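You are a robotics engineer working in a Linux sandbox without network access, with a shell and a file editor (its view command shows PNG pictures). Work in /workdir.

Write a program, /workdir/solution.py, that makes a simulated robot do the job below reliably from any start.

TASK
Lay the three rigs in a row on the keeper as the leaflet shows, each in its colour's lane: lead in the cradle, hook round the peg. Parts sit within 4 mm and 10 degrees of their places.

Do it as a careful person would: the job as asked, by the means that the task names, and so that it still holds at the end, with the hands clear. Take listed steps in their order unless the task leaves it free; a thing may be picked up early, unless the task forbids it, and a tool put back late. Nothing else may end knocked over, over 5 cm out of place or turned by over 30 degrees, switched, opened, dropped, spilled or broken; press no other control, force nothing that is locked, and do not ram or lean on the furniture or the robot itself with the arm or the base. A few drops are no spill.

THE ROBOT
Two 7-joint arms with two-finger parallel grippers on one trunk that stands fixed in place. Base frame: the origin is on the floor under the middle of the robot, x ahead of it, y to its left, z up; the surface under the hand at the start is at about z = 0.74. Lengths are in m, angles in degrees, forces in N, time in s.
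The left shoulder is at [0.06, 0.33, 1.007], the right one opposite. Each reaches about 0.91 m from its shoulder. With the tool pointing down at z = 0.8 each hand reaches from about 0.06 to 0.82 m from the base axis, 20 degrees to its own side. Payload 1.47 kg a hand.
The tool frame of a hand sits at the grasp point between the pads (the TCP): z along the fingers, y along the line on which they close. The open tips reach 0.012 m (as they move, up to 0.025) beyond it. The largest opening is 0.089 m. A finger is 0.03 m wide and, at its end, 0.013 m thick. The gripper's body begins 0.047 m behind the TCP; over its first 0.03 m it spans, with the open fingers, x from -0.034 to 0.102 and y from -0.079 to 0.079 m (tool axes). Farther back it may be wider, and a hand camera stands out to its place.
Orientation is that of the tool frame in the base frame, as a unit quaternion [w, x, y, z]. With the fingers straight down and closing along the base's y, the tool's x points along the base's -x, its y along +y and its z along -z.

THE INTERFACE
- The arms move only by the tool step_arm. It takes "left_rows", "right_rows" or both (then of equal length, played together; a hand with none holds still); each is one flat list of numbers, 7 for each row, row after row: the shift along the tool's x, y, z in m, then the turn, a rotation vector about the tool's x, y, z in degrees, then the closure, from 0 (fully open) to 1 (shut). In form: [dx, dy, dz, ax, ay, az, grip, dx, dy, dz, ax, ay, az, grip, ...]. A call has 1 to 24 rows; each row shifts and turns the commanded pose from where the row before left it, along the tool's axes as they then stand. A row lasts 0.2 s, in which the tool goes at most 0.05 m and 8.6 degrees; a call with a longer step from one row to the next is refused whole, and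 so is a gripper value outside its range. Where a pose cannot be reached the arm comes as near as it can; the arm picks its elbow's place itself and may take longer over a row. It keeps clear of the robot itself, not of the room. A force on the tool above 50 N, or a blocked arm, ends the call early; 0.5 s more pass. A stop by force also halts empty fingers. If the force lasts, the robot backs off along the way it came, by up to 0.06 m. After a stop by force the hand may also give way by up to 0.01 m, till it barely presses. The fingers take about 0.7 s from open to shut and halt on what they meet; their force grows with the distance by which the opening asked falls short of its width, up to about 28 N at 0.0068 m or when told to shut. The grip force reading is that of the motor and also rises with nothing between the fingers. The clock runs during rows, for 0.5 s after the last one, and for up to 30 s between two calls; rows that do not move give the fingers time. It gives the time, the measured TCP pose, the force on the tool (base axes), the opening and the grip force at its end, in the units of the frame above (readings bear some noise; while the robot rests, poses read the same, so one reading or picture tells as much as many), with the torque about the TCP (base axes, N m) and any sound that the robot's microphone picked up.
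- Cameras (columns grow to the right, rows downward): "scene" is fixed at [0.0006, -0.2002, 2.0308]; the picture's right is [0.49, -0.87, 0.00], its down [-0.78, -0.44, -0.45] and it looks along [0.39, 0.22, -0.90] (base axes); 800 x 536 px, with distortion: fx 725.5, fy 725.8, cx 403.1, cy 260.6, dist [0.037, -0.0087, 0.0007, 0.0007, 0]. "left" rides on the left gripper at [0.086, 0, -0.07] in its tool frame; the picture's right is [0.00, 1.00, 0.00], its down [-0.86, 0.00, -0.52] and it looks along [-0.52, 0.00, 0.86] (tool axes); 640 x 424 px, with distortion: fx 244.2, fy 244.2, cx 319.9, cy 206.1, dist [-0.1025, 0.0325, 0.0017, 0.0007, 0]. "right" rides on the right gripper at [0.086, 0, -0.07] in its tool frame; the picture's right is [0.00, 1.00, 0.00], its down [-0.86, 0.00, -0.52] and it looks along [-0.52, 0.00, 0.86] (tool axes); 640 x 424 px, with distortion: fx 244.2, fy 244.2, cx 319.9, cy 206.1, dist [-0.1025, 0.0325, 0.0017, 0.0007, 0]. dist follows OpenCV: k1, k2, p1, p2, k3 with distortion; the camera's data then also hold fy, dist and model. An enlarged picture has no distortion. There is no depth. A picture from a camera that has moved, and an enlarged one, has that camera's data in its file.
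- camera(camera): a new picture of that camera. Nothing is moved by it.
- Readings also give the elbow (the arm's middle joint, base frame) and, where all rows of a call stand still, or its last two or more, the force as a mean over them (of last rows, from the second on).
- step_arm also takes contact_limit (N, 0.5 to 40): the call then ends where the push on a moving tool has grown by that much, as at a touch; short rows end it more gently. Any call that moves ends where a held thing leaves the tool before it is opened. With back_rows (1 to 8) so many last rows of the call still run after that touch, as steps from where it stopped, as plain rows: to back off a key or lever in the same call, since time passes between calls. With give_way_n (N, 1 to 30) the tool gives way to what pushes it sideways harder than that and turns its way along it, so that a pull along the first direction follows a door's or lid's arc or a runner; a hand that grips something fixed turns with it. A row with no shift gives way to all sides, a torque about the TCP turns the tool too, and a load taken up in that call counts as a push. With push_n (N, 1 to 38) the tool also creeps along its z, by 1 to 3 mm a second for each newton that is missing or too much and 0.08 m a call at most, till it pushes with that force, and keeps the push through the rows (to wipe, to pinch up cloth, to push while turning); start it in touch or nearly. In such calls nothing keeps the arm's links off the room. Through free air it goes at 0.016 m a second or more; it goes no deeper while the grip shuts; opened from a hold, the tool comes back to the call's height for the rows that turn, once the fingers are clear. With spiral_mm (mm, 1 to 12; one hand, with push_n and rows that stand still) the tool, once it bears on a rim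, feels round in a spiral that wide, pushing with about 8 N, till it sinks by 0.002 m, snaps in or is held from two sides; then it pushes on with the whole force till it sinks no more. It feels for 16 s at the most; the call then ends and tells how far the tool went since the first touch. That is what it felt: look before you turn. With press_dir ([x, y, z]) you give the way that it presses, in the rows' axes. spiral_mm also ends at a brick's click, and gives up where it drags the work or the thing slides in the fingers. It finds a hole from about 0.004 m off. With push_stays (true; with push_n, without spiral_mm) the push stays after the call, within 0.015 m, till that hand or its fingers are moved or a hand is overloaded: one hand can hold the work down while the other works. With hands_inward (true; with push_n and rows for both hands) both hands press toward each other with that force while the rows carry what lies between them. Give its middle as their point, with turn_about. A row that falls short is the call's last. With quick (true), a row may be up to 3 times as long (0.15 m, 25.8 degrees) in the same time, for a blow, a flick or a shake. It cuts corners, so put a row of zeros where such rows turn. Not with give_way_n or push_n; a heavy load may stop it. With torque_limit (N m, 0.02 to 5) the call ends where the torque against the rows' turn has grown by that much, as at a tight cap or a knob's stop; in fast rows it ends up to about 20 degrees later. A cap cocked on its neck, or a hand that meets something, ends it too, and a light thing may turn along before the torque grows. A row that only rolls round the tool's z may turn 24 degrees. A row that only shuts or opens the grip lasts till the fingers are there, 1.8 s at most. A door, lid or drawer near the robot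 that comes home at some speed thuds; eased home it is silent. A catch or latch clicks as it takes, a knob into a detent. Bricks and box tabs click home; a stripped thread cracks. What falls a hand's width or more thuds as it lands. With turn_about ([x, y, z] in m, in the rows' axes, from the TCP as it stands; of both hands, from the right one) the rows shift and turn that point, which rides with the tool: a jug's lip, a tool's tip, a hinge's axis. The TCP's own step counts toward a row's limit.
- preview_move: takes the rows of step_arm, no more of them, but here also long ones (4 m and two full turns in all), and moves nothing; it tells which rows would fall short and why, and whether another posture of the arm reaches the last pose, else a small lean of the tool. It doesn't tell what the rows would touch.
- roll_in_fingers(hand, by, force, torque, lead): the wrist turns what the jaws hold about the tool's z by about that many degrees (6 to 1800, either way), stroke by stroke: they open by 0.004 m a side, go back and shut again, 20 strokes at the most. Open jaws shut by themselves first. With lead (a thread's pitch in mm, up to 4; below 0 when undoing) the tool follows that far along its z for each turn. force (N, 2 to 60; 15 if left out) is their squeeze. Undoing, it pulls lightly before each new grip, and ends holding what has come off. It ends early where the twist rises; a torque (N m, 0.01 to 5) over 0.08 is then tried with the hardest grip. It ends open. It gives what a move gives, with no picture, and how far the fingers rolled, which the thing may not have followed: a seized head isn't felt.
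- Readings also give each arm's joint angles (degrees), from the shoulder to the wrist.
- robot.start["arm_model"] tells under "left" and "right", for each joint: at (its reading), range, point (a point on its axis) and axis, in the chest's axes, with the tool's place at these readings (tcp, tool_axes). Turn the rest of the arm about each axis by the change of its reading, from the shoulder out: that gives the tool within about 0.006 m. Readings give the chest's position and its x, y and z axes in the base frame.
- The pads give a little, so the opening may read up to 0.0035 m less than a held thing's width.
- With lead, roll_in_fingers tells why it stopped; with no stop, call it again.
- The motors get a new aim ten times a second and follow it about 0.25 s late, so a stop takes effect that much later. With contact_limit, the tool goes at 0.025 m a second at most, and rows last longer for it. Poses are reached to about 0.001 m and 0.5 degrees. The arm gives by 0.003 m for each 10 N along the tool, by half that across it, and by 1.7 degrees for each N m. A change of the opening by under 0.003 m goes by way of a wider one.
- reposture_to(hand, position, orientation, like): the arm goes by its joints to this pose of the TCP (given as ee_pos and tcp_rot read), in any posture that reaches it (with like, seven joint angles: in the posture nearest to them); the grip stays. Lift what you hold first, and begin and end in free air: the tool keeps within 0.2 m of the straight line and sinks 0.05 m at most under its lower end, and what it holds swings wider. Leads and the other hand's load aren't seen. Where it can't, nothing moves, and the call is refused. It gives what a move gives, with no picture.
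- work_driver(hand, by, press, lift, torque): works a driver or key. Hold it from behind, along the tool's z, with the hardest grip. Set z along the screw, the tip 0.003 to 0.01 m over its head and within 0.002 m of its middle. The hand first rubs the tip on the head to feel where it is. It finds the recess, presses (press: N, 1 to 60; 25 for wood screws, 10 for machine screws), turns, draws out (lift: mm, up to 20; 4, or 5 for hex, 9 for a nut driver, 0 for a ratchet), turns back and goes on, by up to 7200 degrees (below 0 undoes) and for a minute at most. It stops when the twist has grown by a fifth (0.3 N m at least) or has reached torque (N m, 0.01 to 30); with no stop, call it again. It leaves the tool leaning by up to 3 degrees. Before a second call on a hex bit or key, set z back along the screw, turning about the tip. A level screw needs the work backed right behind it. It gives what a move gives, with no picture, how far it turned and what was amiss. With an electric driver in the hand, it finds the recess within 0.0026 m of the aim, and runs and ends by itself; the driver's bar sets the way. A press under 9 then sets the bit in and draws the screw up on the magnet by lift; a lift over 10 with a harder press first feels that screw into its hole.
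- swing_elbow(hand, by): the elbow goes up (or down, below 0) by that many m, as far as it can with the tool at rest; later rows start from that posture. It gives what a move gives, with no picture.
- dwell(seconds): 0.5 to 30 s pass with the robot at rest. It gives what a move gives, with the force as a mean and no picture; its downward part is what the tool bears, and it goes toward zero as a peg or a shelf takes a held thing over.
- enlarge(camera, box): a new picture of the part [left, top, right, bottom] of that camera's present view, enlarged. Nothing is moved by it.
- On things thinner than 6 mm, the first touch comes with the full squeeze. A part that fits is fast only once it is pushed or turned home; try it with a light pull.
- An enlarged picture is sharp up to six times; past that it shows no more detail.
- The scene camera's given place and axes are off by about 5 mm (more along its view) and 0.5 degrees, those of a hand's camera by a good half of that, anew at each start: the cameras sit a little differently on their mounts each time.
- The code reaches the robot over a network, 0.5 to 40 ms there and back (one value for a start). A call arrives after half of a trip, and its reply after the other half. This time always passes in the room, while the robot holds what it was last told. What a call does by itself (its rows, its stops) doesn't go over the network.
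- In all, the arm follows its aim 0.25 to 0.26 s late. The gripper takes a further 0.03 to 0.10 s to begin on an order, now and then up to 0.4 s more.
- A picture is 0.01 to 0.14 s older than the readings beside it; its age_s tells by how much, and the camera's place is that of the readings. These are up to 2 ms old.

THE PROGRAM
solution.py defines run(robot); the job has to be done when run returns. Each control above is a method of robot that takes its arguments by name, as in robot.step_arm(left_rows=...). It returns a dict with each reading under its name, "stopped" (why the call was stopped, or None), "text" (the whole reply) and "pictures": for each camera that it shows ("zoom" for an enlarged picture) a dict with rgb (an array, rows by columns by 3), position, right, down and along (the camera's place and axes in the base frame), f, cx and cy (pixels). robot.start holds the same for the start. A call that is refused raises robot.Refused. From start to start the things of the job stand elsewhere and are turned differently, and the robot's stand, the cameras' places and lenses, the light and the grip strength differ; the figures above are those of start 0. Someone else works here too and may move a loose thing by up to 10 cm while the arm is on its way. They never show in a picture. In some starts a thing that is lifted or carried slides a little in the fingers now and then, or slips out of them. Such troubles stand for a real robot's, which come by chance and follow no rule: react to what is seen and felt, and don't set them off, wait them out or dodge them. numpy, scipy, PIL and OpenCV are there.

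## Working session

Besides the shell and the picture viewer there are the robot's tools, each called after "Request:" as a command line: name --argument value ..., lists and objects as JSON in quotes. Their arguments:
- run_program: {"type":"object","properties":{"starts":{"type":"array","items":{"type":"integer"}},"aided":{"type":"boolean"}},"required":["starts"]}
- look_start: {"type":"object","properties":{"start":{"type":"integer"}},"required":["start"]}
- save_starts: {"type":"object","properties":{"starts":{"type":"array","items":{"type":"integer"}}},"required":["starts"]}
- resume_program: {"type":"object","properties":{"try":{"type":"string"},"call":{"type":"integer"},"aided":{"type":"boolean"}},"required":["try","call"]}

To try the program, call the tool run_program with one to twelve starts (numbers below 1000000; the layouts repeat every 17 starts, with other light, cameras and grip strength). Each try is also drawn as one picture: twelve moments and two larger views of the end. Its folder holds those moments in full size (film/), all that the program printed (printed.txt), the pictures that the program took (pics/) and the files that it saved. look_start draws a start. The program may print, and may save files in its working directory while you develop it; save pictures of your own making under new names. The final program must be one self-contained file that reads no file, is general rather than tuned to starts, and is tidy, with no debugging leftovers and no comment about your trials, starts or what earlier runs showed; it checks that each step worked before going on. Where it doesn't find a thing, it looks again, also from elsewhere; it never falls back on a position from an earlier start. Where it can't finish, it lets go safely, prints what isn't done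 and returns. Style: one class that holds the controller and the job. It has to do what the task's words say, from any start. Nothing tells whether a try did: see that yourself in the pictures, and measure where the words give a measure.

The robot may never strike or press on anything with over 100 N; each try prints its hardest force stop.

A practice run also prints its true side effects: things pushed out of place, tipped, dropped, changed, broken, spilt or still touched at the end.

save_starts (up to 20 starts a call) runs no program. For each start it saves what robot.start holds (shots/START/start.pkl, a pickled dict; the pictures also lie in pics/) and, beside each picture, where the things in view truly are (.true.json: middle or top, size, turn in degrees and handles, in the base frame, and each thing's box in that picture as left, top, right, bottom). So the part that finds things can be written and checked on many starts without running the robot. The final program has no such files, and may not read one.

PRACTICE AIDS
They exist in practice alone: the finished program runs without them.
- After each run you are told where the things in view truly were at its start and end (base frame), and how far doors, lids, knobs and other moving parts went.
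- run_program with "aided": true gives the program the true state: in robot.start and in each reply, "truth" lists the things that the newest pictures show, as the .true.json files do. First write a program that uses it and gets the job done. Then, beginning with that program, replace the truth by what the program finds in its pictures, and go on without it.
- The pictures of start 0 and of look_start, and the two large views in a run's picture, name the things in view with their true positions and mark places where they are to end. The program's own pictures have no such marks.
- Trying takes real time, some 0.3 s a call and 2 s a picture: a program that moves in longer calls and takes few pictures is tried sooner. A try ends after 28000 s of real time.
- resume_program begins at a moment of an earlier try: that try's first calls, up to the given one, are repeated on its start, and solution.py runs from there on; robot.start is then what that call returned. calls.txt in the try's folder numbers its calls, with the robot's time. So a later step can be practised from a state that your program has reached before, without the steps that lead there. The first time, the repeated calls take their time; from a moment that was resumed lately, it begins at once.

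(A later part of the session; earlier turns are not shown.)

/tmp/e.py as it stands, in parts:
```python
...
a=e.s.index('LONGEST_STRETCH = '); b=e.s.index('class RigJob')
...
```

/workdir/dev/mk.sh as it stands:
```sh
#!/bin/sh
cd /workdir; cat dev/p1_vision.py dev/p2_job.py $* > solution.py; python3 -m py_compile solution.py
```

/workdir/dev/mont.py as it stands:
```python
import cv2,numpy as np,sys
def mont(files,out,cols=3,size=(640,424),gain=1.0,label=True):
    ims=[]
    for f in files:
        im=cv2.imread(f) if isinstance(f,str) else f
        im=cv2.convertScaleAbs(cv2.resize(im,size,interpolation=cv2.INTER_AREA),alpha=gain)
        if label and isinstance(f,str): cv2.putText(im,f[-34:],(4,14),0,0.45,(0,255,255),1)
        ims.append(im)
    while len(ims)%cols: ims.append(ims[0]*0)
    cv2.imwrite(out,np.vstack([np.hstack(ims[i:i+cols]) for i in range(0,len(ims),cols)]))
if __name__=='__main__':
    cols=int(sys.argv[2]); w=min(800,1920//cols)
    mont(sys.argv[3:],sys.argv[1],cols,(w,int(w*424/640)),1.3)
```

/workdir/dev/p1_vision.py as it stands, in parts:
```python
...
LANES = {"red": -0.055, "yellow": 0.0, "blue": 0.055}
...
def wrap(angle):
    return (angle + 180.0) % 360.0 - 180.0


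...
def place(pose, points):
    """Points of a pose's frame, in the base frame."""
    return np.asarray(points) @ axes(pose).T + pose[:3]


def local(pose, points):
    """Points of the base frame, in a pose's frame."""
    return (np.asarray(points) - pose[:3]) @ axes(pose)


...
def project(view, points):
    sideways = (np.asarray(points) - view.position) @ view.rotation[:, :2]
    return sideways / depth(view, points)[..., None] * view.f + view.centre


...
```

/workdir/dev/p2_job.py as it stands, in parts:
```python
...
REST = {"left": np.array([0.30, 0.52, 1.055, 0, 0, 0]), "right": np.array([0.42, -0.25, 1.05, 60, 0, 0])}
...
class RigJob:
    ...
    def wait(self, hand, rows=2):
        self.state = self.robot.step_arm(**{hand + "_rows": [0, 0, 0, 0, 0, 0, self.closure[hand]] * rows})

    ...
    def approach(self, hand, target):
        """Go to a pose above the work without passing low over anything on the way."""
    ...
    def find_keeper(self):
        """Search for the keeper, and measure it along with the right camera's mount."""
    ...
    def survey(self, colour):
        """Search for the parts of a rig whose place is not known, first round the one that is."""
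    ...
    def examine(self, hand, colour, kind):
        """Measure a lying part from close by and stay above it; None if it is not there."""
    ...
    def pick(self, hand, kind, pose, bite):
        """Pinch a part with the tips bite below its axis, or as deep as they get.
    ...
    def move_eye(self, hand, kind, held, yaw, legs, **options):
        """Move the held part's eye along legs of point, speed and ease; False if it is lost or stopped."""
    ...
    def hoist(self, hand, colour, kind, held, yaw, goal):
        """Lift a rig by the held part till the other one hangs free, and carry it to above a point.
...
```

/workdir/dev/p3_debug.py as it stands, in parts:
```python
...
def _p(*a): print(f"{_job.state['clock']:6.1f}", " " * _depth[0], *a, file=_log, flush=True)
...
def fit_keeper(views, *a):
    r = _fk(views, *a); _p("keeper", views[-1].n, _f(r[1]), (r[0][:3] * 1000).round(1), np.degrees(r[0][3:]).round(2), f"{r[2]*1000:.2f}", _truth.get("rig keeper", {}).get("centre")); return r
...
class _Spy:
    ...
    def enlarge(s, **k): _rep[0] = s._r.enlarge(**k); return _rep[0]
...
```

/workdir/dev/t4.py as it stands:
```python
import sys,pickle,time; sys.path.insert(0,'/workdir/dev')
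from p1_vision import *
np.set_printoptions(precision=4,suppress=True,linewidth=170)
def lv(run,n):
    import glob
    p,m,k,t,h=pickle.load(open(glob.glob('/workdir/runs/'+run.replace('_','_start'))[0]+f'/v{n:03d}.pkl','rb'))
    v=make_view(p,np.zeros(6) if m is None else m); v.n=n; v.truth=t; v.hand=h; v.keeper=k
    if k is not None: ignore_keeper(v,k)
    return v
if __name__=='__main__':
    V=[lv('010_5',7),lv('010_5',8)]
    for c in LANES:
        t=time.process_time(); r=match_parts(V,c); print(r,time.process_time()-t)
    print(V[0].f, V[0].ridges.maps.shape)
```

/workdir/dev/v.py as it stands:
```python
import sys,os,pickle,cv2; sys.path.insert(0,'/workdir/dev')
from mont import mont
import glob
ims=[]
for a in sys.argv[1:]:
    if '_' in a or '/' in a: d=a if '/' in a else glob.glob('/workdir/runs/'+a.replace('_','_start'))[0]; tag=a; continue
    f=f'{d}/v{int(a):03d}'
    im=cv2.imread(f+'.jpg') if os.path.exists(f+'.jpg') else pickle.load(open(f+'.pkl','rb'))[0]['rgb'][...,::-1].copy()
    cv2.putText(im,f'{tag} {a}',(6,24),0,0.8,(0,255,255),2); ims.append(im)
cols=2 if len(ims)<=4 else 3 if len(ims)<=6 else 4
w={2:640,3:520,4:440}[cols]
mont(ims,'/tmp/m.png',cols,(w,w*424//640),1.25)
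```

```bash
cd /workdir && cat > dev/lg.sh <<'E'
#!/bin/sh
# usage: lg.sh run start from to
awk -v a=${3:-0} -v b=${4:-99999} '$1+0>=a && $1+0<=b' /workdir/runs/$1_start$2/log.txt | grep -v -E '^ *[0-9.]+ +(feel|examine|in_hand|put_down|survey|calibrate|follow_keeper|land|hoist) |-> (True|None)$|^ *[0-9.]+ +-> \[[^]]*\]$' | sed -E 's/ +/ /g; s/0\.([0-9]{3,4})/.\1/g; s/the force on the tool/touch/; s/follow right/fol/; s/^ *([0-9]+)\.[0-9] /\1 /; s/pick right (hook|lead) .*/pick \1/' | cut -c1-${W:-150}
E
dev/lg.sh 013 5 30; dev/lg.sh 013 9 30
```

```text
34 -> {'hook': '[.3743 .1608 .7586 315.1 10.0 -25.3]', 'lead': '[.4476 .0334 .7600 -2.6 -8.2 -8.2]'}
34 fetch red lead
42 fit [9, 10] red lead [.4479 .0334 .7564 356.1 -4.1 2.9] m0.19 w1.00 TRUE [.451 .034 .757] -3 t0
42 pick lead
48 -> [.0005 .0000 .0044 180.0 -2.2 -0.3] 0
72 follow_keeper
73 keeper 11 [.3522 -.3317 .7518 -0.3 0.0 0.0] [ 0.3 -1.1 7.3] [-0.08 0.15 0.1 ] 0.26 [0.36, -0.33, .753]
88 fol touch [.3204 -.3813 .7563 -90.2 -2.4 -0.4] off [ 1. -0.5 13. ] F [-0.1, 0.5, 0.3] w .0181 J3 -14.5 cr .010
93 fetch red lead
104 fit [12, 13] red lead [.3210 -.3829 .7600 88.9 -1.2 2.3] m0.16 w1.00 TRUE [ .321 -.379 0.76 ] 89 t0
104 pick lead
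110 -> [.0000 .0000 .0043 0.0 -0.4 0.2] 0
122 follow_keeper
123 keeper 14 [.3534 -.3315 .7518 -0.2 0.0 0.0] [ 0.3 -1.1 7.3] [-0.08 0.15 0.1 ] 0.24 [0.36, -0.33, .753]
135 set_in red lead [.0000 .0000 .0043 0.0 -0.4 0.2]
138 fit [15] red lead [.2981 -.4499 .7879 90.3 -3.3 -5.8] m0.39 w1.00 TRUE [ .298 -.448 .786] 90 t6
143 fol touch [.2974 -.4547 .7651 89.4 3.8 5.1] off [ 0.7 -0.6 2.2] F [0.3, -0.8, -1.2] w .0185 J3 4.7 cr .000
146 check red lead
150 fit [16, 17] red lead [.2969 -.4529 .7643 87.5 15.2 -0.5] m0.14 w1.00 TRUE [ .297 -.449 .764] 88 t15
150 follow_keeper
152 keeper 18 [.3534 -.3304 .7518 -0.3 0.0 0.0] [ 0.3 -1.1 7.3] [-0.08 0.15 0.1 ] 0.21 [0.36, -0.33, .753]
152 -> False
152 -> False
152 -> False
152 fetch red lead
156 fit [19, 20] red lead [.2968 -.4528 .7646 267.1 -14.8 4.8] m0.19 w1.00 TRUE [ .297 -.449 .764] 88 t15
156 pick lead
164 fol the held thing left th [.2949 -.4520 .7690 87.5 5.2 -2.5] off [ -0. -2.8 -36.8] F [-0.1, -0.9, -0.7] w .0241 J3 2.4 cr .000
164 -> None 0
164 -> False
164 fetch red lead
170 fit [21, 22] red lead [.2953 -.4521 .7651 266.5 -14.0 3.3] m0.15 w1.00 TRUE [ .296 -.449 .764] 87 t15
170 pick lead
176 -> [.0051 .0000 .0003 0.0 8.3 -0.9] 0
189 follow_keeper
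190 keeper 23 [.3527 -.3309 .7518 -0.5 0.0 0.0] [ 0.3 -1.1 7.3] [-0.08 0.15 0.1 ] 0.26 [.359, -0.33, .753]
202 set_in red lead [.0051 .0000 .0003 0.0 8.3 -0.9]
205 fit [24] red lead [.2986 -.4492 .7825 89.1 2.1 22.2] m0.29 w1.00 TRUE [ .299 -.447 0.78 ] 88 t20
209 fol touch [.2971 -.4580 .7692 90.6 -5.1 -5.1] off [ 0.4 -0.2 6.3] F [0.5, 0.3, -0.1] w .0172 J3 -32.4 cr .000
212 check red lead
216 fit [25, 26] red lead [.2961 -.4491 .7612 268.6 0.0 -1.9] m0.14 w1.00 TRUE [ .296 -.446 0.76 ] 89 t0
216 seat_hook red
224 fit [27, 28] red hook [.3213 -.2895 .7589 89.5 -5.1 24.2] minf w0.11 TRUE [ .3096 -.3731 .757 ] -129 t14
224 fit [27, 28] red hook [.2902 -.3311 .7699 353.7 -9.9 33.7] minf w0.40 TRUE [ .3096 -.3731 .757 ] -129 t14
224 fit [28] red hook [.2947 -.3416 .7589 345.4 1.9 32.4] minf w0.63 TRUE [ .3096 -.3731 .757 ] -129 t14
235 fit [29, 30] red hook [.2935 -.3473 .7625 346.4 -12.4 60.3] minf w0.18 TRUE [ .3098 -.3752 .757 ] -133 t14
235 fit [29, 30] red hook [.3092 -.3761 .7577 227.8 -2.3 19.3] m0.33 w0.96 TRUE [ .3098 -.3752 .757 ] -133 t14
235 pick hook
244 -> [.0002 .0000 .0019 0.0 1.4 15.2] 0
261 set_in red hook [.0002 .0000 .0019 0.0 1.4 15.2]
263 fit [31] red hook [.2989 -.2303 .7838 92.0 4.8 6.3] m0.72 w0.95 TRUE [ .2979 -.2282 .783 ] 90 t8
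270 check red hook
275 fit [32, 33] red hook [.2977 -.2266 .7595 90.0 -0.6 -2.5] m0.18 w0.86 TRUE [ .298 -.2254 .759 ] 91 t0
283 -> {'hook': '[.3627 .2324 .7458 178.2 3.6 13.8]', 'lead': '[.5250 .1285 .7470 60.8 3.3 -6.1]'}
283 fetch yellow lead
294 fit [36, 37] yellow lead [.5241 .1294 .7473 61.0 -1.8 0.6] m0.12 w1.00 TRUE [.526 .132 .748] 61 t0
294 pick lead
300 -> [-.0007 .0000 .0042 180.0 -0.7 0.0] 0
314 fol None [.3503 .2097 .9117 -132.2 -0.1 -0.2] off [ 0.1 -0.2 0.5] F [-0.2, -0.4, -0.7] w .0184 J3 64.5 cr .000
337 follow_keeper
337 Traceback (most recent call last):
33 -> {'hook': '[.5211 .1620 .7555 319.7 5.4 -19.4]', 'lead': '[.5968 .0354 .7557 347.0 -0.4 -6.7]'}
33 fetch red lead
41 fit [9, 10] red lead [.5970 .0343 .7555 166.2 1.3 -1.8] m0.17 w1.00 TRUE [.601 .033 .757] -14 t0
41 pick lead
47 -> [.0007 .0000 .0048 180.0 -0.7 -0.2] 0
51 fol None [.4757 .1403 .9211 166.2 -0.2 -0.1] off [ 1.7 -2.4 0.7] F [0.0, 1.1, 0.0] w .0182 J3 3.8 cr .000
69 follow_keeper
70 keeper 11 [.5028 -.3291 .7513 0.2 0.0 0.0] [ 0.1 -0.2 1. ] [-0.02 0.24 -0.32] 0.24 [0.51, -0.33, .753]
84 fol touch [.4706 -.3799 .7649 -89.5 -0.5 -0.0] off [ 1.3 -0.8 22.5] F [-0.8, 1.5, -1.3] w .0182 J3 -23.6 cr .000
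88 fetch red lead
99 fit [12, 13] red lead [.4751 -.3792 .7579 265.4 -0.6 -1.7] m0.19 w1.00 TRUE [ .476 -.377 0.76 ] 85 t0
99 pick lead
102 fol touch [.4760 -.3795 .7645 85.5 0.5 1.5] off [ 1.1 -0.2 10.6] F [0.0, -0.6, 0.6] w .0323 J3 0.1 cr .013
105 -> None 0
105 -> False
105 fetch red lead
110 fit [14, 15] red lead [.4749 -.3793 .7578 265.4 -0.4 -3.2] m0.16 w1.00 TRUE [ .476 -.377 0.76 ] 85 t0
110 pick lead
114 fol touch [.4746 -.3848 .7578 85.5 -0.1 3.3] off [ 0.3 -0.6 4. ] F [0.7, 0.5, 1.1] w .0257 J3 -0.4 cr .015
116 -> .02268721513271876
119 -> [.0049 .0000 -.0005 0.0 0.3 0.1] 1.0
119 shift right red lead [.0049 .0000 -.0005 0.0 0.3 0.1] 1.0
124 fol touch [.4702 -.3845 .7618 90.2 -0.4 -0.2] off [ 0.8 0. 14.1] F [0.3, 0.4, 0.8] w .0165 J3 0.1 cr .013
129 -> False
129 fetch red lead
133 fit [16, 17] red lead [.4732 -.3795 .7573 90.0 1.0 -0.3] m0.16 w1.00 TRUE [ .474 -.377 0.76 ] 90 t0
133 pick lead
137 fol touch [.4740 -.3789 .7633 90.2 0.7 -0.2] off [ 0.8 0.6 10. ] F [-1.0, -0.5, 0.0] w .0325 J3 0.1 cr .012
140 -> None 0
140 -> False
140 fetch red lead
144 fit [18, 19] red lead [.4731 -.3791 .7580 90.5 -0.2 1.9] m0.17 w1.00 TRUE [ .474 -.377 0.76 ] 90 t0
144 pick lead
149 fol touch [.4747 -.3851 .7526 90.6 -0.2 1.9] off [ 1.7 -1. -1.4] F [0.0, -0.7, 0.4] w .0256 J3 -0.5 cr .015
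151 -> [.0067 .0000 .0052 0.0 -0.0 0.2] 0
155 fol None [.4662 -.3218 .9233 90.6 0.1 0.1] off [-3. 1.5 0.2] F [-0.2, 0.3, -1.0] w .0188 J3 3.7 cr .000
163 follow_keeper
164 keeper 20 [.5015 -.3292 .7513 0.3 0.0 0.0] [ 0.1 -0.2 1. ] [-0.02 0.24 -0.32] 0.25 [0.51, -0.33, .753]
176 set_in red lead [.0067 .0000 .0052 0.0 -0.0 0.2]
179 fit [21] red lead [.4476 -.4505 .7878 90.9 -1.9 -5.0] m0.31 w1.00 TRUE [ .448 -.449 .789] 90 t6
183 fol touch [.4479 -.4577 .7647 90.0 1.7 4.8] off [-0.4 -0.2 2.4] F [0.6, 0.0, 0.6] w .0188 J3 -10.2 cr .018
186 check red lead
191 fit [22, 23] red lead [.4456 -.4478 .7615 269.1 0.4 32.1] m0.19 w1.00 TRUE [ .446 -.447 .761] 89 t31
191 follow_keeper
192 keeper 24 [.5013 -.3285 .7513 0.3 0.0 0.0] [ 0.1 -0.2 1. ] [-0.02 0.24 -0.32] 0.17 [0.51, -0.33, .753]
192 -> False
192 -> False
192 -> False
192 fetch red hook
197 fit [25, 26] red hook [.4669 -.2873 .7572 85.0 5.6 9.9] minf w0.11 TRUE [ .5066 -.3317 .757 ] 93 t166
197 fit [25, 26] red hook [.5073 -.3385 .7500 82.1 -1.4 154.4] m1.59 w0.47 TRUE [ .5066 -.3317 .757 ] 93 t166
197 fit [25, 26] red hook [.5030 -.3313 .7609 87.9 -6.9 160.6] m2.10 w0.55 TRUE [ .5066 -.3317 .757 ] 93 t166
197 fit [26] red hook [.5057 -.3303 .7594 93.5 -2.1 160.5] m0.33 w0.87 TRUE [ .5066 -.3317 .757 ] 93 t166
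197 fit [26] red hook [.5053 -.3294 .7608 93.7 -4.1 158.4] m0.34 w0.90 TRUE [ .5066 -.3317 .757 ] 93 t166
197 pick hook
209 -> None 0
209 -> False
209 fetch red hook
213 fit [27, 28] red hook [.5071 -.3188 .7620 102.7 -40.3 148.9] minf w0.14 TRUE [ .4981 -.2802 .757 ] 147 t166
213 fit [27, 28] red hook [.4977 -.2834 .7697 147.7 11.6 141.0] m2.32 w0.62 TRUE [ .4981 -.2802 .757 ] 147 t166
213 fit [27, 28] red hook [.5093 -.3241 .7589 81.2 2.1 150.8] minf w0.38 TRUE [ .4981 -.2802 .757 ] 147 t166
213 fit [28] red hook [.5102 -.3290 .7593 85.0 0.2 167.2] minf w0.36 TRUE [ .4981 -.2802 .757 ] 147 t166
213 fit [28] red hook [.4974 -.2798 .7633 151.7 -27.5 -121.2] m0.47 w0.61 TRUE [ .4981 -.2802 .757 ] 147 t166
213 pick hook
226 -> None 0
226 -> False
226 fetch red lead
234 fit [29, 30] red lead [.4450 -.4480 .7619 268.8 0.6 30.9] m0.22 w1.00 TRUE [ .446 -.447 .761] 89 t31
234 pick lead
237 fol touch [.4461 -.4433 .7613 89.1 -0.2 -10.1] off [ 0.2 -0.3 3.2] F [-0.2, -0.6, 0.3] w .0258 J3 -0.7 cr .017
240 -> -.00857596691949094
246 fol None [.4360 -.4442 .8049 88.7 -0.1 -9.6] off [-2.9 -0.8 -0.4] F [-0.3, -0.4, 0.0] w .0242 J3 -1.8 cr .004
246 -> None 0
246 -> False
246 fetch red lead
251 fit [31, 32] red lead [.4450 -.4477 .7623 89.1 -1.2 25.8] m0.20 w1.00 TRUE [ .446 -.447 .761] 89 t31
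251 pick lead
255 fol touch [.4460 -.4480 .7591 88.9 -0.6 9.9] off [ 1.7 -0.3 0.7] F [1.3, -0.9, -0.7] w .032 J3 -0.4 cr .030
259 fol the held thing left th [.4480 -.4496 .7730 89.1 -0.6 9.9] off [ -6.4 -1.2 -31.3] F [0.6, -0.9, 0.2] w .0246 J3 -0.4 cr .028
259 -> None 0
259 -> False
259 fetch red lead
265 fit [33, 34] red lead [.4418 -.4472 .7617 268.3 -0.3 30.6] m0.22 w1.00 TRUE [ .443 -.446 .761] 88 t31
265 pick lead
269 fol touch [.4442 -.4526 .7631 88.3 0.0 -9.9] off [ 1.9 -0.4 5.2] F [0.4, -0.8, 0.8] w .0266 J3 -1.9 cr .017
272 -> -.0006709903479438789
278 fol None [.4356 -.4516 .8059 88.3 0.0 -9.7] off [-0. 0.5 -5.7] F [-0.2, -0.1, 0.1] w .0247 J3 -2.5 cr .004
278 -> None 0
278 -> False
278 fetch red lead
282 fit [35, 36] red lead [.4470 -.4486 .7591 270.1 -1.9 -1.6] m0.12 w1.00 TRUE [ .448 -.447 0.76 ] 90 t0
282 pick lead
286 fol touch [.4486 -.4442 .7632 90.3 1.0 1.7] off [ 1.7 -0.5 8.3] F [-0.8, -0.4, -0.1] w .0255 J3 -0.2 cr .023
289 -> .03261030901538815
295 fol None [.4487 -.4433 .8070 90.2 1.0 1.6] off [-0.8 0.5 -2.9] F [-0.5, -0.2, 0.1] w .0248 J3 -0.1 cr .014
295 -> None 0
295 -> False
295 fetch red lead
300 fit [37, 38] red lead [.4468 -.4488 .7594 270.3 -1.5 -2.6] m0.13 w1.00 TRUE [ .448 -.447 0.76 ] 90 t0
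300 pick lead
309 -> None 0
309 -> False
309 fetch red lead
315 fit [39, 40] red lead [.4468 -.4500 .7614 94.2 -5.1 -0.5] m0.24 w1.00 TRUE [ .448 -.448 .762] 94 t6
315 pick lead
318 fol touch [.4484 -.4537 .7630 94.3 -2.4 -0.7] off [1.3 1.1 6. ] F [-0.3, 0.4, -0.3] w .0262 J3 -2.6 cr .024
321 -> .008171212200852577
327 fol None [.4473 -.4561 .8075 94.5 -2.3 -0.8] off [-1. 0.5 -4.5] F [0.3, -0.5, 0.5] w .0247 J3 -3.0 cr .015
327 -> None 0
327 -> False
327 fetch red hook
332 Traceback (most recent call last):
```

```bash
cd /workdir && python3 dev/v.py 013_9 11 13 20 21 23 24 013_5 14 17
```

```text
(no output)
```

View /tmp/m.png

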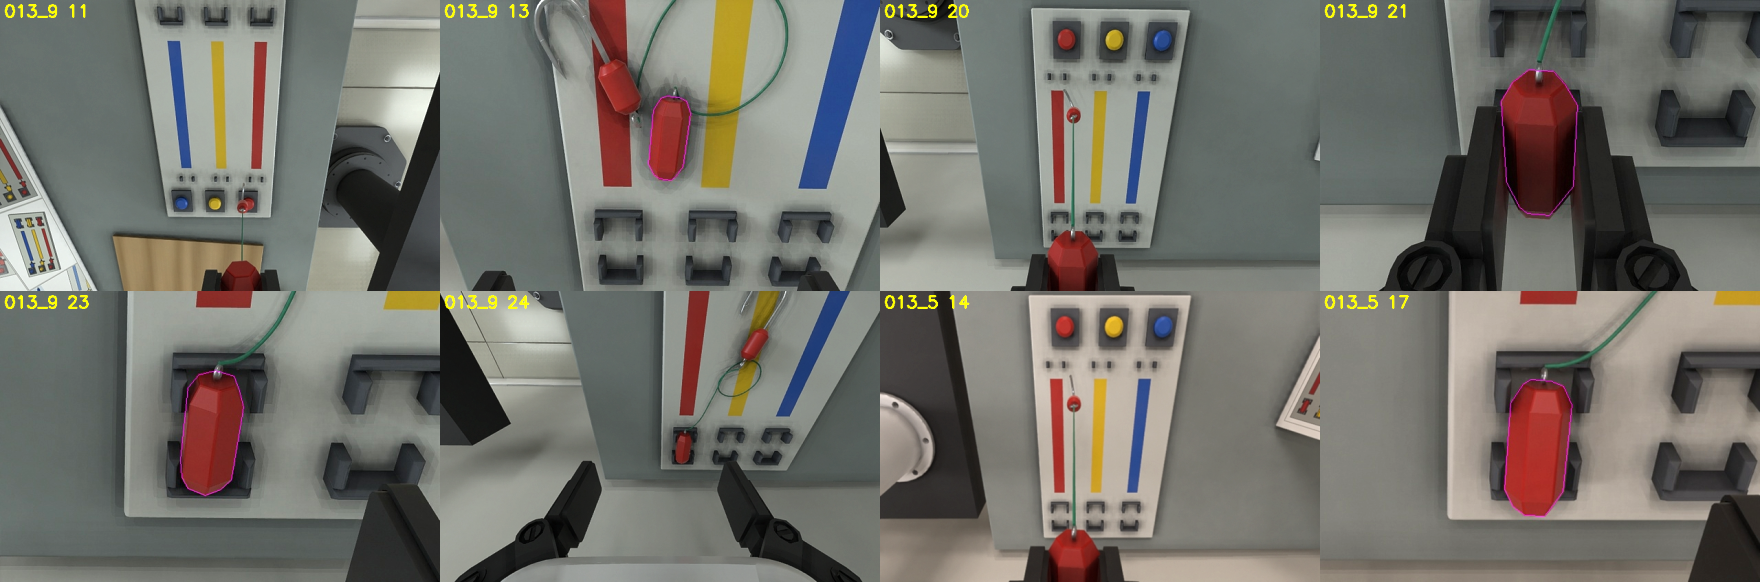

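```bash
cd /workdir && cat > dev/p5_exp.py <<'E'
CAP = 500
def TEST(j):
    R = j.robot
    j.approach("left", REST["left"]); j.find_keeper()
    j.leaflet = 9
    j.survey("red")
    pose = j.examine("right", "red", "lead"); held, side = j.pick("right", "lead", pose, 0.004)
    K = j.keeper; x = LANES["red"] + 0.022
    P = lambda *p: place(K, np.array(p, float))
    j.hoist("right", "red", "lead", held, 90 - held[3], P(x, 0.078, 0))
    j.approach("left", np.r_[P(0.0, 0.42, 0.26), 90, 20, 0])
    def see(tag, save=False):
        r = R._r.enlarge(camera="left", box=[230, 100, 410, 220]) if save else R._r.camera(camera="left")
        t = r.get("truth") or []; t = t["things"] if isinstance(t, dict) else t
        t = {a["name"]: a for a in t}.get("red beaded hook")
        if save: cv2.imwrite(f"s_{tag}.jpg", r["pictures"]["zoom"]["rgb"][..., ::-1])
        return "?" if not t else "(%.0f %.0f %.0f y%.0f t%d)" % (*(1000 * local(K, t["centre"])), wrap(t["yaw"] + 180), t["tilt"])
    go = lambda legs: j.move_eye("right", "lead", held, 90 - held[3], legs)
    for n in range(7):
        go([(P(x, 0.085, 0.30), 0.08, 5)]); out = []
        for k in range(2): j.wait("right", 2); out.append(see(f"{n}a", k == 0))
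        route = [(0.085, 0.272), (0.07, 0.262), (0.04, 0.245), (-0.01, 0.195), (-0.08, 0.15), (-0.0955, 0.035)] if n % 2 == 0 else \
                [(0.085, 0.272), (0.085, 0.262), (0.02, 0.22), (-0.08, 0.15), (-0.0955, 0.035)]
        for y, z in route:
            go([(P(x if y > -0.05 else x - 0.022, y, z), 0.05, 2)]); out.append(see(f"{n}b", z == 0.035))
        out.append("|")
        for k in range(3): j.wait("right", 12); out.append(see(""))
        _p("L", *out)
        go([(P(x, -0.03, 0.17), 0.1, 2), (P(x, 0.04, 0.2), 0.1, 2)])
E
dev/mk.sh dev/p3_debug.py dev/p5_exp.py
```

```text
(no output)
```

Request:
run_program --starts '[7,9]' --aided true

```text
start 7: the program ran to its end; ended at 293 s after 219 calls; force stops 0; side effects: red rig lead is still touched; picture: runs/014_start7/film.png
truly, at the start (base frame, m): red beaded hook middle [0.541, 0.171, 0.754], turned -140.0 degrees; red lead weight middle [0.596, 0.085, 0.757], turned -20.0 degrees; yellow beaded hook middle [0.342, 0.203, 0.745], turned 134.0 degrees; yellow lead weight middle [0.439, 0.095, 0.757], turned -145.0 degrees; blue beaded hook middle [0.464, 0.178, 0.754], turned -36.0 degrees; blue lead weight middle [0.46, 0.04, 0.757], turned -151.0 degrees; rig keeper middle [0.51, -0.28, 0.753], turned -90.0 degrees; yellow rig braid middle [0.385, 0.159, 0.745]; blue rig braid middle [0.51, 0.097, 0.75]; rig parts board middle [0.539, 0.097, 0.747], turned -91.0 degrees; red rig braid middle [0.558, 0.11, 0.75]
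truly, at the end (base frame, m): red beaded hook middle [0.498, -0.211, 0.761], turned -82.0 degrees; red lead weight middle [0.469, -0.261, 0.952], turned -90.0 degrees; yellow beaded hook middle [0.342, 0.203, 0.745], turned 134.0 degrees; yellow lead weight middle [0.439, 0.095, 0.757], turned -145.0 degrees; blue beaded hook middle [0.459, 0.184, 0.754], turned -75.0 degrees; blue lead weight middle [0.46, 0.04, 0.757], turned -151.0 degrees; red rig braid middle [0.472, -0.241, 0.853]; rig keeper middle [0.51, -0.28, 0.753], turned -90.0 degrees; blue rig braid middle [0.495, 0.096, 0.75]; rig parts board middle [0.539, 0.097, 0.747], turned -91.0 degrees; yellow rig braid middle [0.385, 0.159, 0.745]
t 293.3 pics 10 {'red': [], 'yellow': [], 'blue': []}

start 9: the program ran to its end; ended at 205 s after 180 calls; force stops 0; side effects: none; picture: runs/014_start9/film.png
truly, at the start (base frame, m): red beaded hook middle [0.527, 0.146, 0.754], turned 140.0 degrees; red lead weight middle [0.601, 0.033, 0.757], turned 166.0 degrees; yellow beaded hook middle [0.413, 0.154, 0.745], turned -108.0 degrees; yellow lead weight middle [0.395, 0.012, 0.748], turned 139.0 degrees; blue beaded hook middle [0.57, 0.263, 0.745], turned -77.0 degrees; blue lead weight middle [0.607, 0.132, 0.757], turned 180.0 degrees; yellow rig braid middle [0.423, 0.062, 0.745]; rig parts board middle [0.579, 0.045, 0.747], turned -94.0 degrees; red rig braid middle [0.558, 0.092, 0.75]; rig keeper middle [0.51, -0.33, 0.753], turned -90.0 degrees; blue rig braid middle [0.574, 0.149, 0.75]
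truly, at the end (base frame, m): red beaded hook middle [0.441, -0.25, 0.76], turned -127.0 degrees; red lead weight middle [0.448, -0.445, 0.761], turned -88.0 degrees; yellow beaded hook middle [0.413, 0.154, 0.745], turned -108.0 degrees; yellow lead weight middle [0.395, 0.012, 0.748], turned 139.0 degrees; blue beaded hook middle [0.57, 0.265, 0.745], turned -112.0 degrees; blue lead weight middle [0.607, 0.132, 0.757], turned 180.0 degrees; red rig braid middle [0.421, -0.364, 0.751]; rig keeper middle [0.51, -0.33, 0.753], turned -90.0 degrees; blue rig braid middle [0.571, 0.152, 0.75]; yellow rig braid middle [0.423, 0.062, 0.745]; rig parts board middle [0.579, 0.045, 0.747], turned -94.0 degrees
t 204.6 pics 10 {'red': [], 'yellow': [], 'blue': []}
```

```bash
cd /workdir && for s in 7 9; do grep -E " L |Error|line" runs/014_start$s/log.txt; done; python3 dev/mont.py /tmp/m.png 4 runs/014_start7/s_{0a,0b,1b,2b,3b,4b,5b,6b}.jpg
```

```text
  99.4  L (-28 88 63 y-137 t90) (-27 89 63 y-136 t90) (-27 90 35 y-142 t90) (-4 91 30 y-20 t111) (-12 30 27 y-180 t76) (-79 27 5 y-178 t165) (-79 27 5 y-178 t165) (-79 27 5 y-178 t165) | (-79 27 5 y-178 t165) (-79 27 5 y-178 t165) (-79 27 5 y-178 t165)
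 131.6  L (-29 74 63 y78 t89) (-30 75 63 y88 t90) (-31 77 35 y96 t90) (-34 91 31 y-79 t89) (-34 84 13 y62 t29) (-37 30 5 y-100 t14) (-38 25 5 y-107 t14) | (-38 24 5 y-114 t13) (-39 22 5 y-122 t14) (-39 21 5 y-130 t13)
 163.3  L (-23 83 62 y-166 t91) (-24 84 62 y-178 t90) (-25 85 35 y-179 t90) (-75 75 32 y97 t75) (-25 51 26 y-92 t112) (-19 33 7 y-152 t169) (-32 22 7 y-165 t169) (-46 14 7 y-178 t169) | (-51 10 5 y179 t166) (-51 10 5 y179 t166) (-51 10 5 y179 t166)
 194.1  L (-22 83 62 y158 t89) (-24 83 62 y174 t90) (-25 84 36 y-178 t90) (-38 85 31 y-4 t90) (-49 45 11 y108 t28) (-85 38 0 y-171 t48) (-85 38 0 y-171 t48) | (-85 38 0 y-171 t48) (-85 38 0 y-171 t48) (-85 38 0 y-171 t48)
 225.9  L (-30 103 63 y158 t87) (-19 98 64 y125 t87) (-51 104 37 y159 t82) (-54 106 32 y-158 t90) (-49 83 25 y48 t117) (-67 78 9 y42 t165) (-67 78 9 y42 t165) (-67 78 9 y42 t165) | (-67 78 9 y42 t165) (-67 78 9 y42 t165) (-67 78 9 y42 t165)
 256.7  L (-41 89 61 y55 t92) (-40 85 61 y44 t91) (-40 83 35 y25 t90) (-29 87 31 y-155 t90) (-22 102 26 y-116 t69) (-24 60 5 y64 t166) (-26 62 5 y66 t166) | (-26 62 5 y67 t166) (-26 62 5 y67 t166) (-26 62 5 y67 t166)
 288.8  L (-37 85 63 y-108 t89) (-35 89 63 y-103 t90) (-33 91 35 y-97 t90) (-34 76 31 y87 t89) (-23 74 24 y125 t58) (-5 68 9 y98 t15) (-5 68 9 y98 t15) (-5 68 9 y98 t15) | (-5 68 9 y98 t15) (-5 68 9 y98 t15) (-5 68 9 y98 t15)
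  98.6  L (-40 83 61 y30 t90) (-40 84 61 y34 t90) (-40 83 34 y41 t90) (-28 81 30 y153 t110) (-70 27 15 y-177 t132) (-102 15 -2 y-103 t23) (-102 17 -3 y-104 t15) (-102 17 -3 y-104 t15) | (-102 17 -3 y-104 t15) (-102 17 -3 y-104 t15) (-102 17 -3 y-104 t15)
 129.2  L (-25 82 60 y143 t90) (-26 83 60 y154 t90) (-51 85 33 y35 t88) (-22 84 31 y133 t93) (-29 15 10 y79 t18) (-22 33 6 y118 t9) (-26 50 6 y151 t9) | (-27 56 6 y153 t9) (-26 57 5 y144 t14) (-26 57 5 y144 t14)
 161.1  L (-38 97 58 y-25 t91) (-37 94 57 y-53 t90) (-31 88 32 y36 t107) (-42 87 28 y42 t120) (-45 81 22 y38 t127) (-61 80 8 y53 t176) (-61 80 8 y53 t176) (-61 80 8 y53 t176) | (-61 80 8 y53 t176) (-61 80 8 y53 t176) (-61 80 8 y53 t176)
 171.9  L (-61 80 8 y53 t176) (-61 80 8 y53 t176) (-61 80 8 y53 t176) (-61 80 8 y53 t176) (-61 80 8 y53 t176) (-61 80 8 y53 t176) (-61 80 8 y53 t176) | (-61 80 8 y53 t176) (-61 80 8 y53 t176) (-61 80 8 y53 t176)
 182.8  L (-61 80 8 y53 t176) (-61 80 8 y53 t176) (-61 80 8 y53 t176) (-61 80 8 y53 t176) (-61 80 8 y53 t176) (-61 80 8 y53 t176) (-61 80 8 y53 t176) (-61 80 8 y53 t176) | (-61 80 8 y53 t176) (-61 80 8 y53 t176) (-61 80 8 y53 t176)
 193.7  L (-61 80 8 y53 t176) (-61 80 8 y53 t176) (-61 80 8 y53 t176) (-61 80 8 y53 t176) (-61 80 8 y53 t176) (-61 80 8 y53 t176) (-61 80 8 y53 t176) | (-61 80 8 y53 t176) (-61 80 8 y53 t176) (-61 80 8 y53 t176)
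 204.6  L (-61 80 8 y53 t176) (-61 80 8 y53 t176) (-61 80 8 y53 t176) (-61 80 8 y53 t176) (-61 80 8 y53 t176) (-61 80 8 y53 t176) (-61 80 8 y53 t176) (-61 80 8 y53 t176) | (-61 80 8 y53 t176) (-61 80 8 y53 t176) (-61 80 8 y53 t176)
```

View /tmp/m.png

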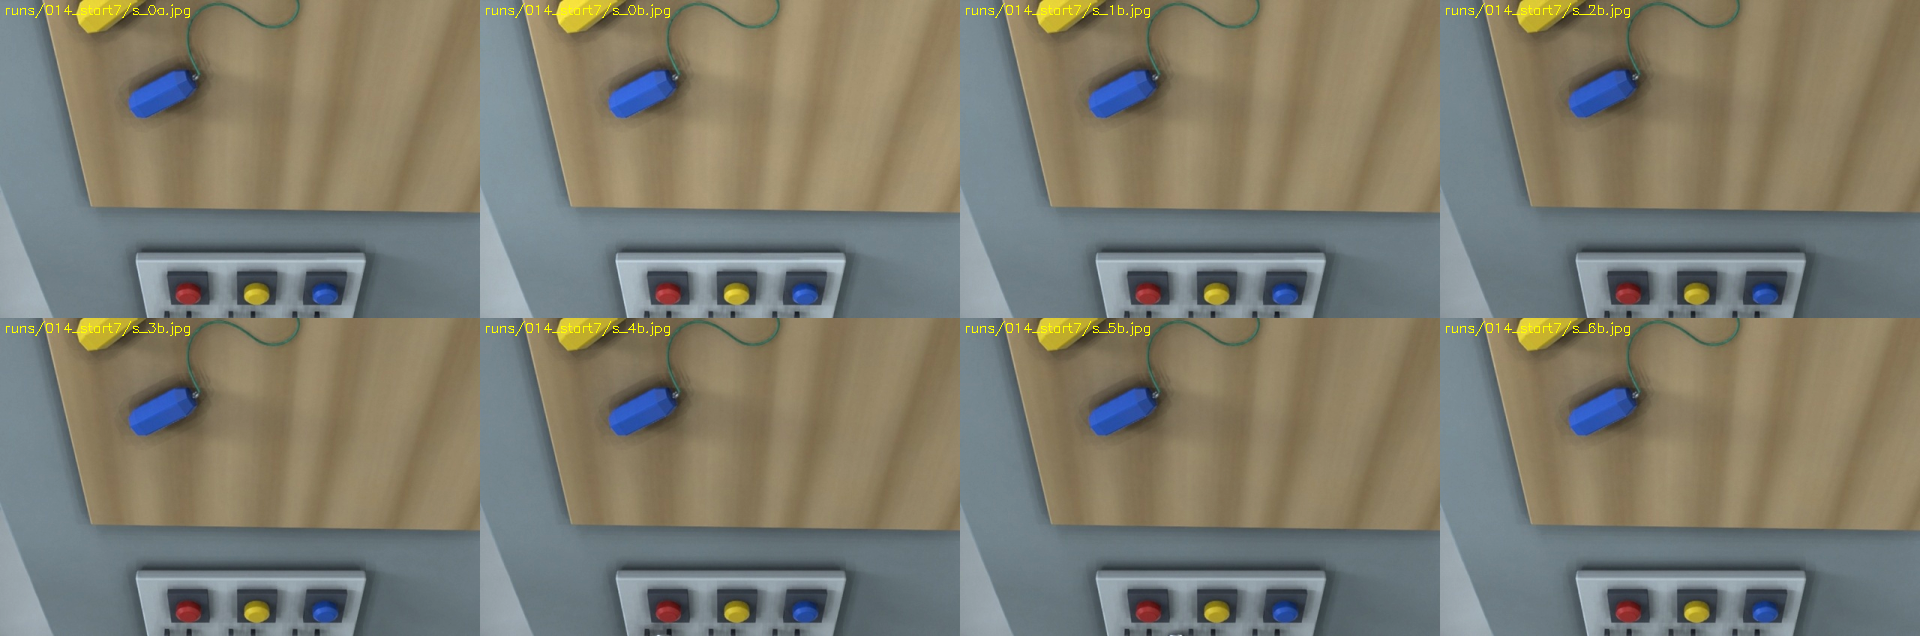

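```bash
cd /workdir && python3 - <<'E'
import sys; sys.path.insert(0,'/workdir/dev')
from t4 import *
ims=[]
for r,n,z in (('013_5',25,0.0),('013_5',26,0.0),('013_5',26,0.006),('013_5',26,0.012)):
    v=lv(r,n); k=lv('013_5',18).keeper
    k=fit_keeper([lv('013_5',18)],np.zeros(6)+0*k,k,())[1] if 0 else lv('013_5',9).keeper
    xs=np.arange(-0.075,0.02,0.0002); ys=np.arange(-0.085,-0.155,-0.0002)
    g=place(k,np.stack([*np.meshgrid(xs,ys),np.full((len(ys),len(xs)),z)],-1)); p=project(v,g).astype(np.float32)
    im=cv2.resize(cv2.convertScaleAbs(cv2.remap(v.rgb[...,::-1].copy(),p[...,0],p[...,1],1),alpha=1.4),None,fx=1.7,fy=1.7)
    for y in np.arange(-0.09,-0.151,-0.01):
        u=int((-0.085-y)/0.0002*1.7); cv2.line(im,(0,u),(im.shape[1],u),(255,255,0),1); cv2.putText(im,'%.0f'%(y*1000),(0,u),0,0.5,(255,0,255),1)
    for x in (-0.065,-0.055,-0.045,-0.01,0,0.01):
        u=int((x+0.075)/0.0002*1.7); cv2.line(im,(u,0),(u,im.shape[0]),(255,255,0),1)
    cv2.putText(im,f'{n} z={z}',(300,20),0,0.7,(255,0,255),2); ims.append(im)
print(k, v.position-k[:3])
cv2.imwrite('/tmp/m.png',np.vstack([np.hstack(ims[:2]),np.hstack(ims[2:])]))
E
```

```text
[ 0.3527 -0.3313  0.7518 -0.2342  0.      0.    ] [-0.084  -0.0089  0.1541]
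```

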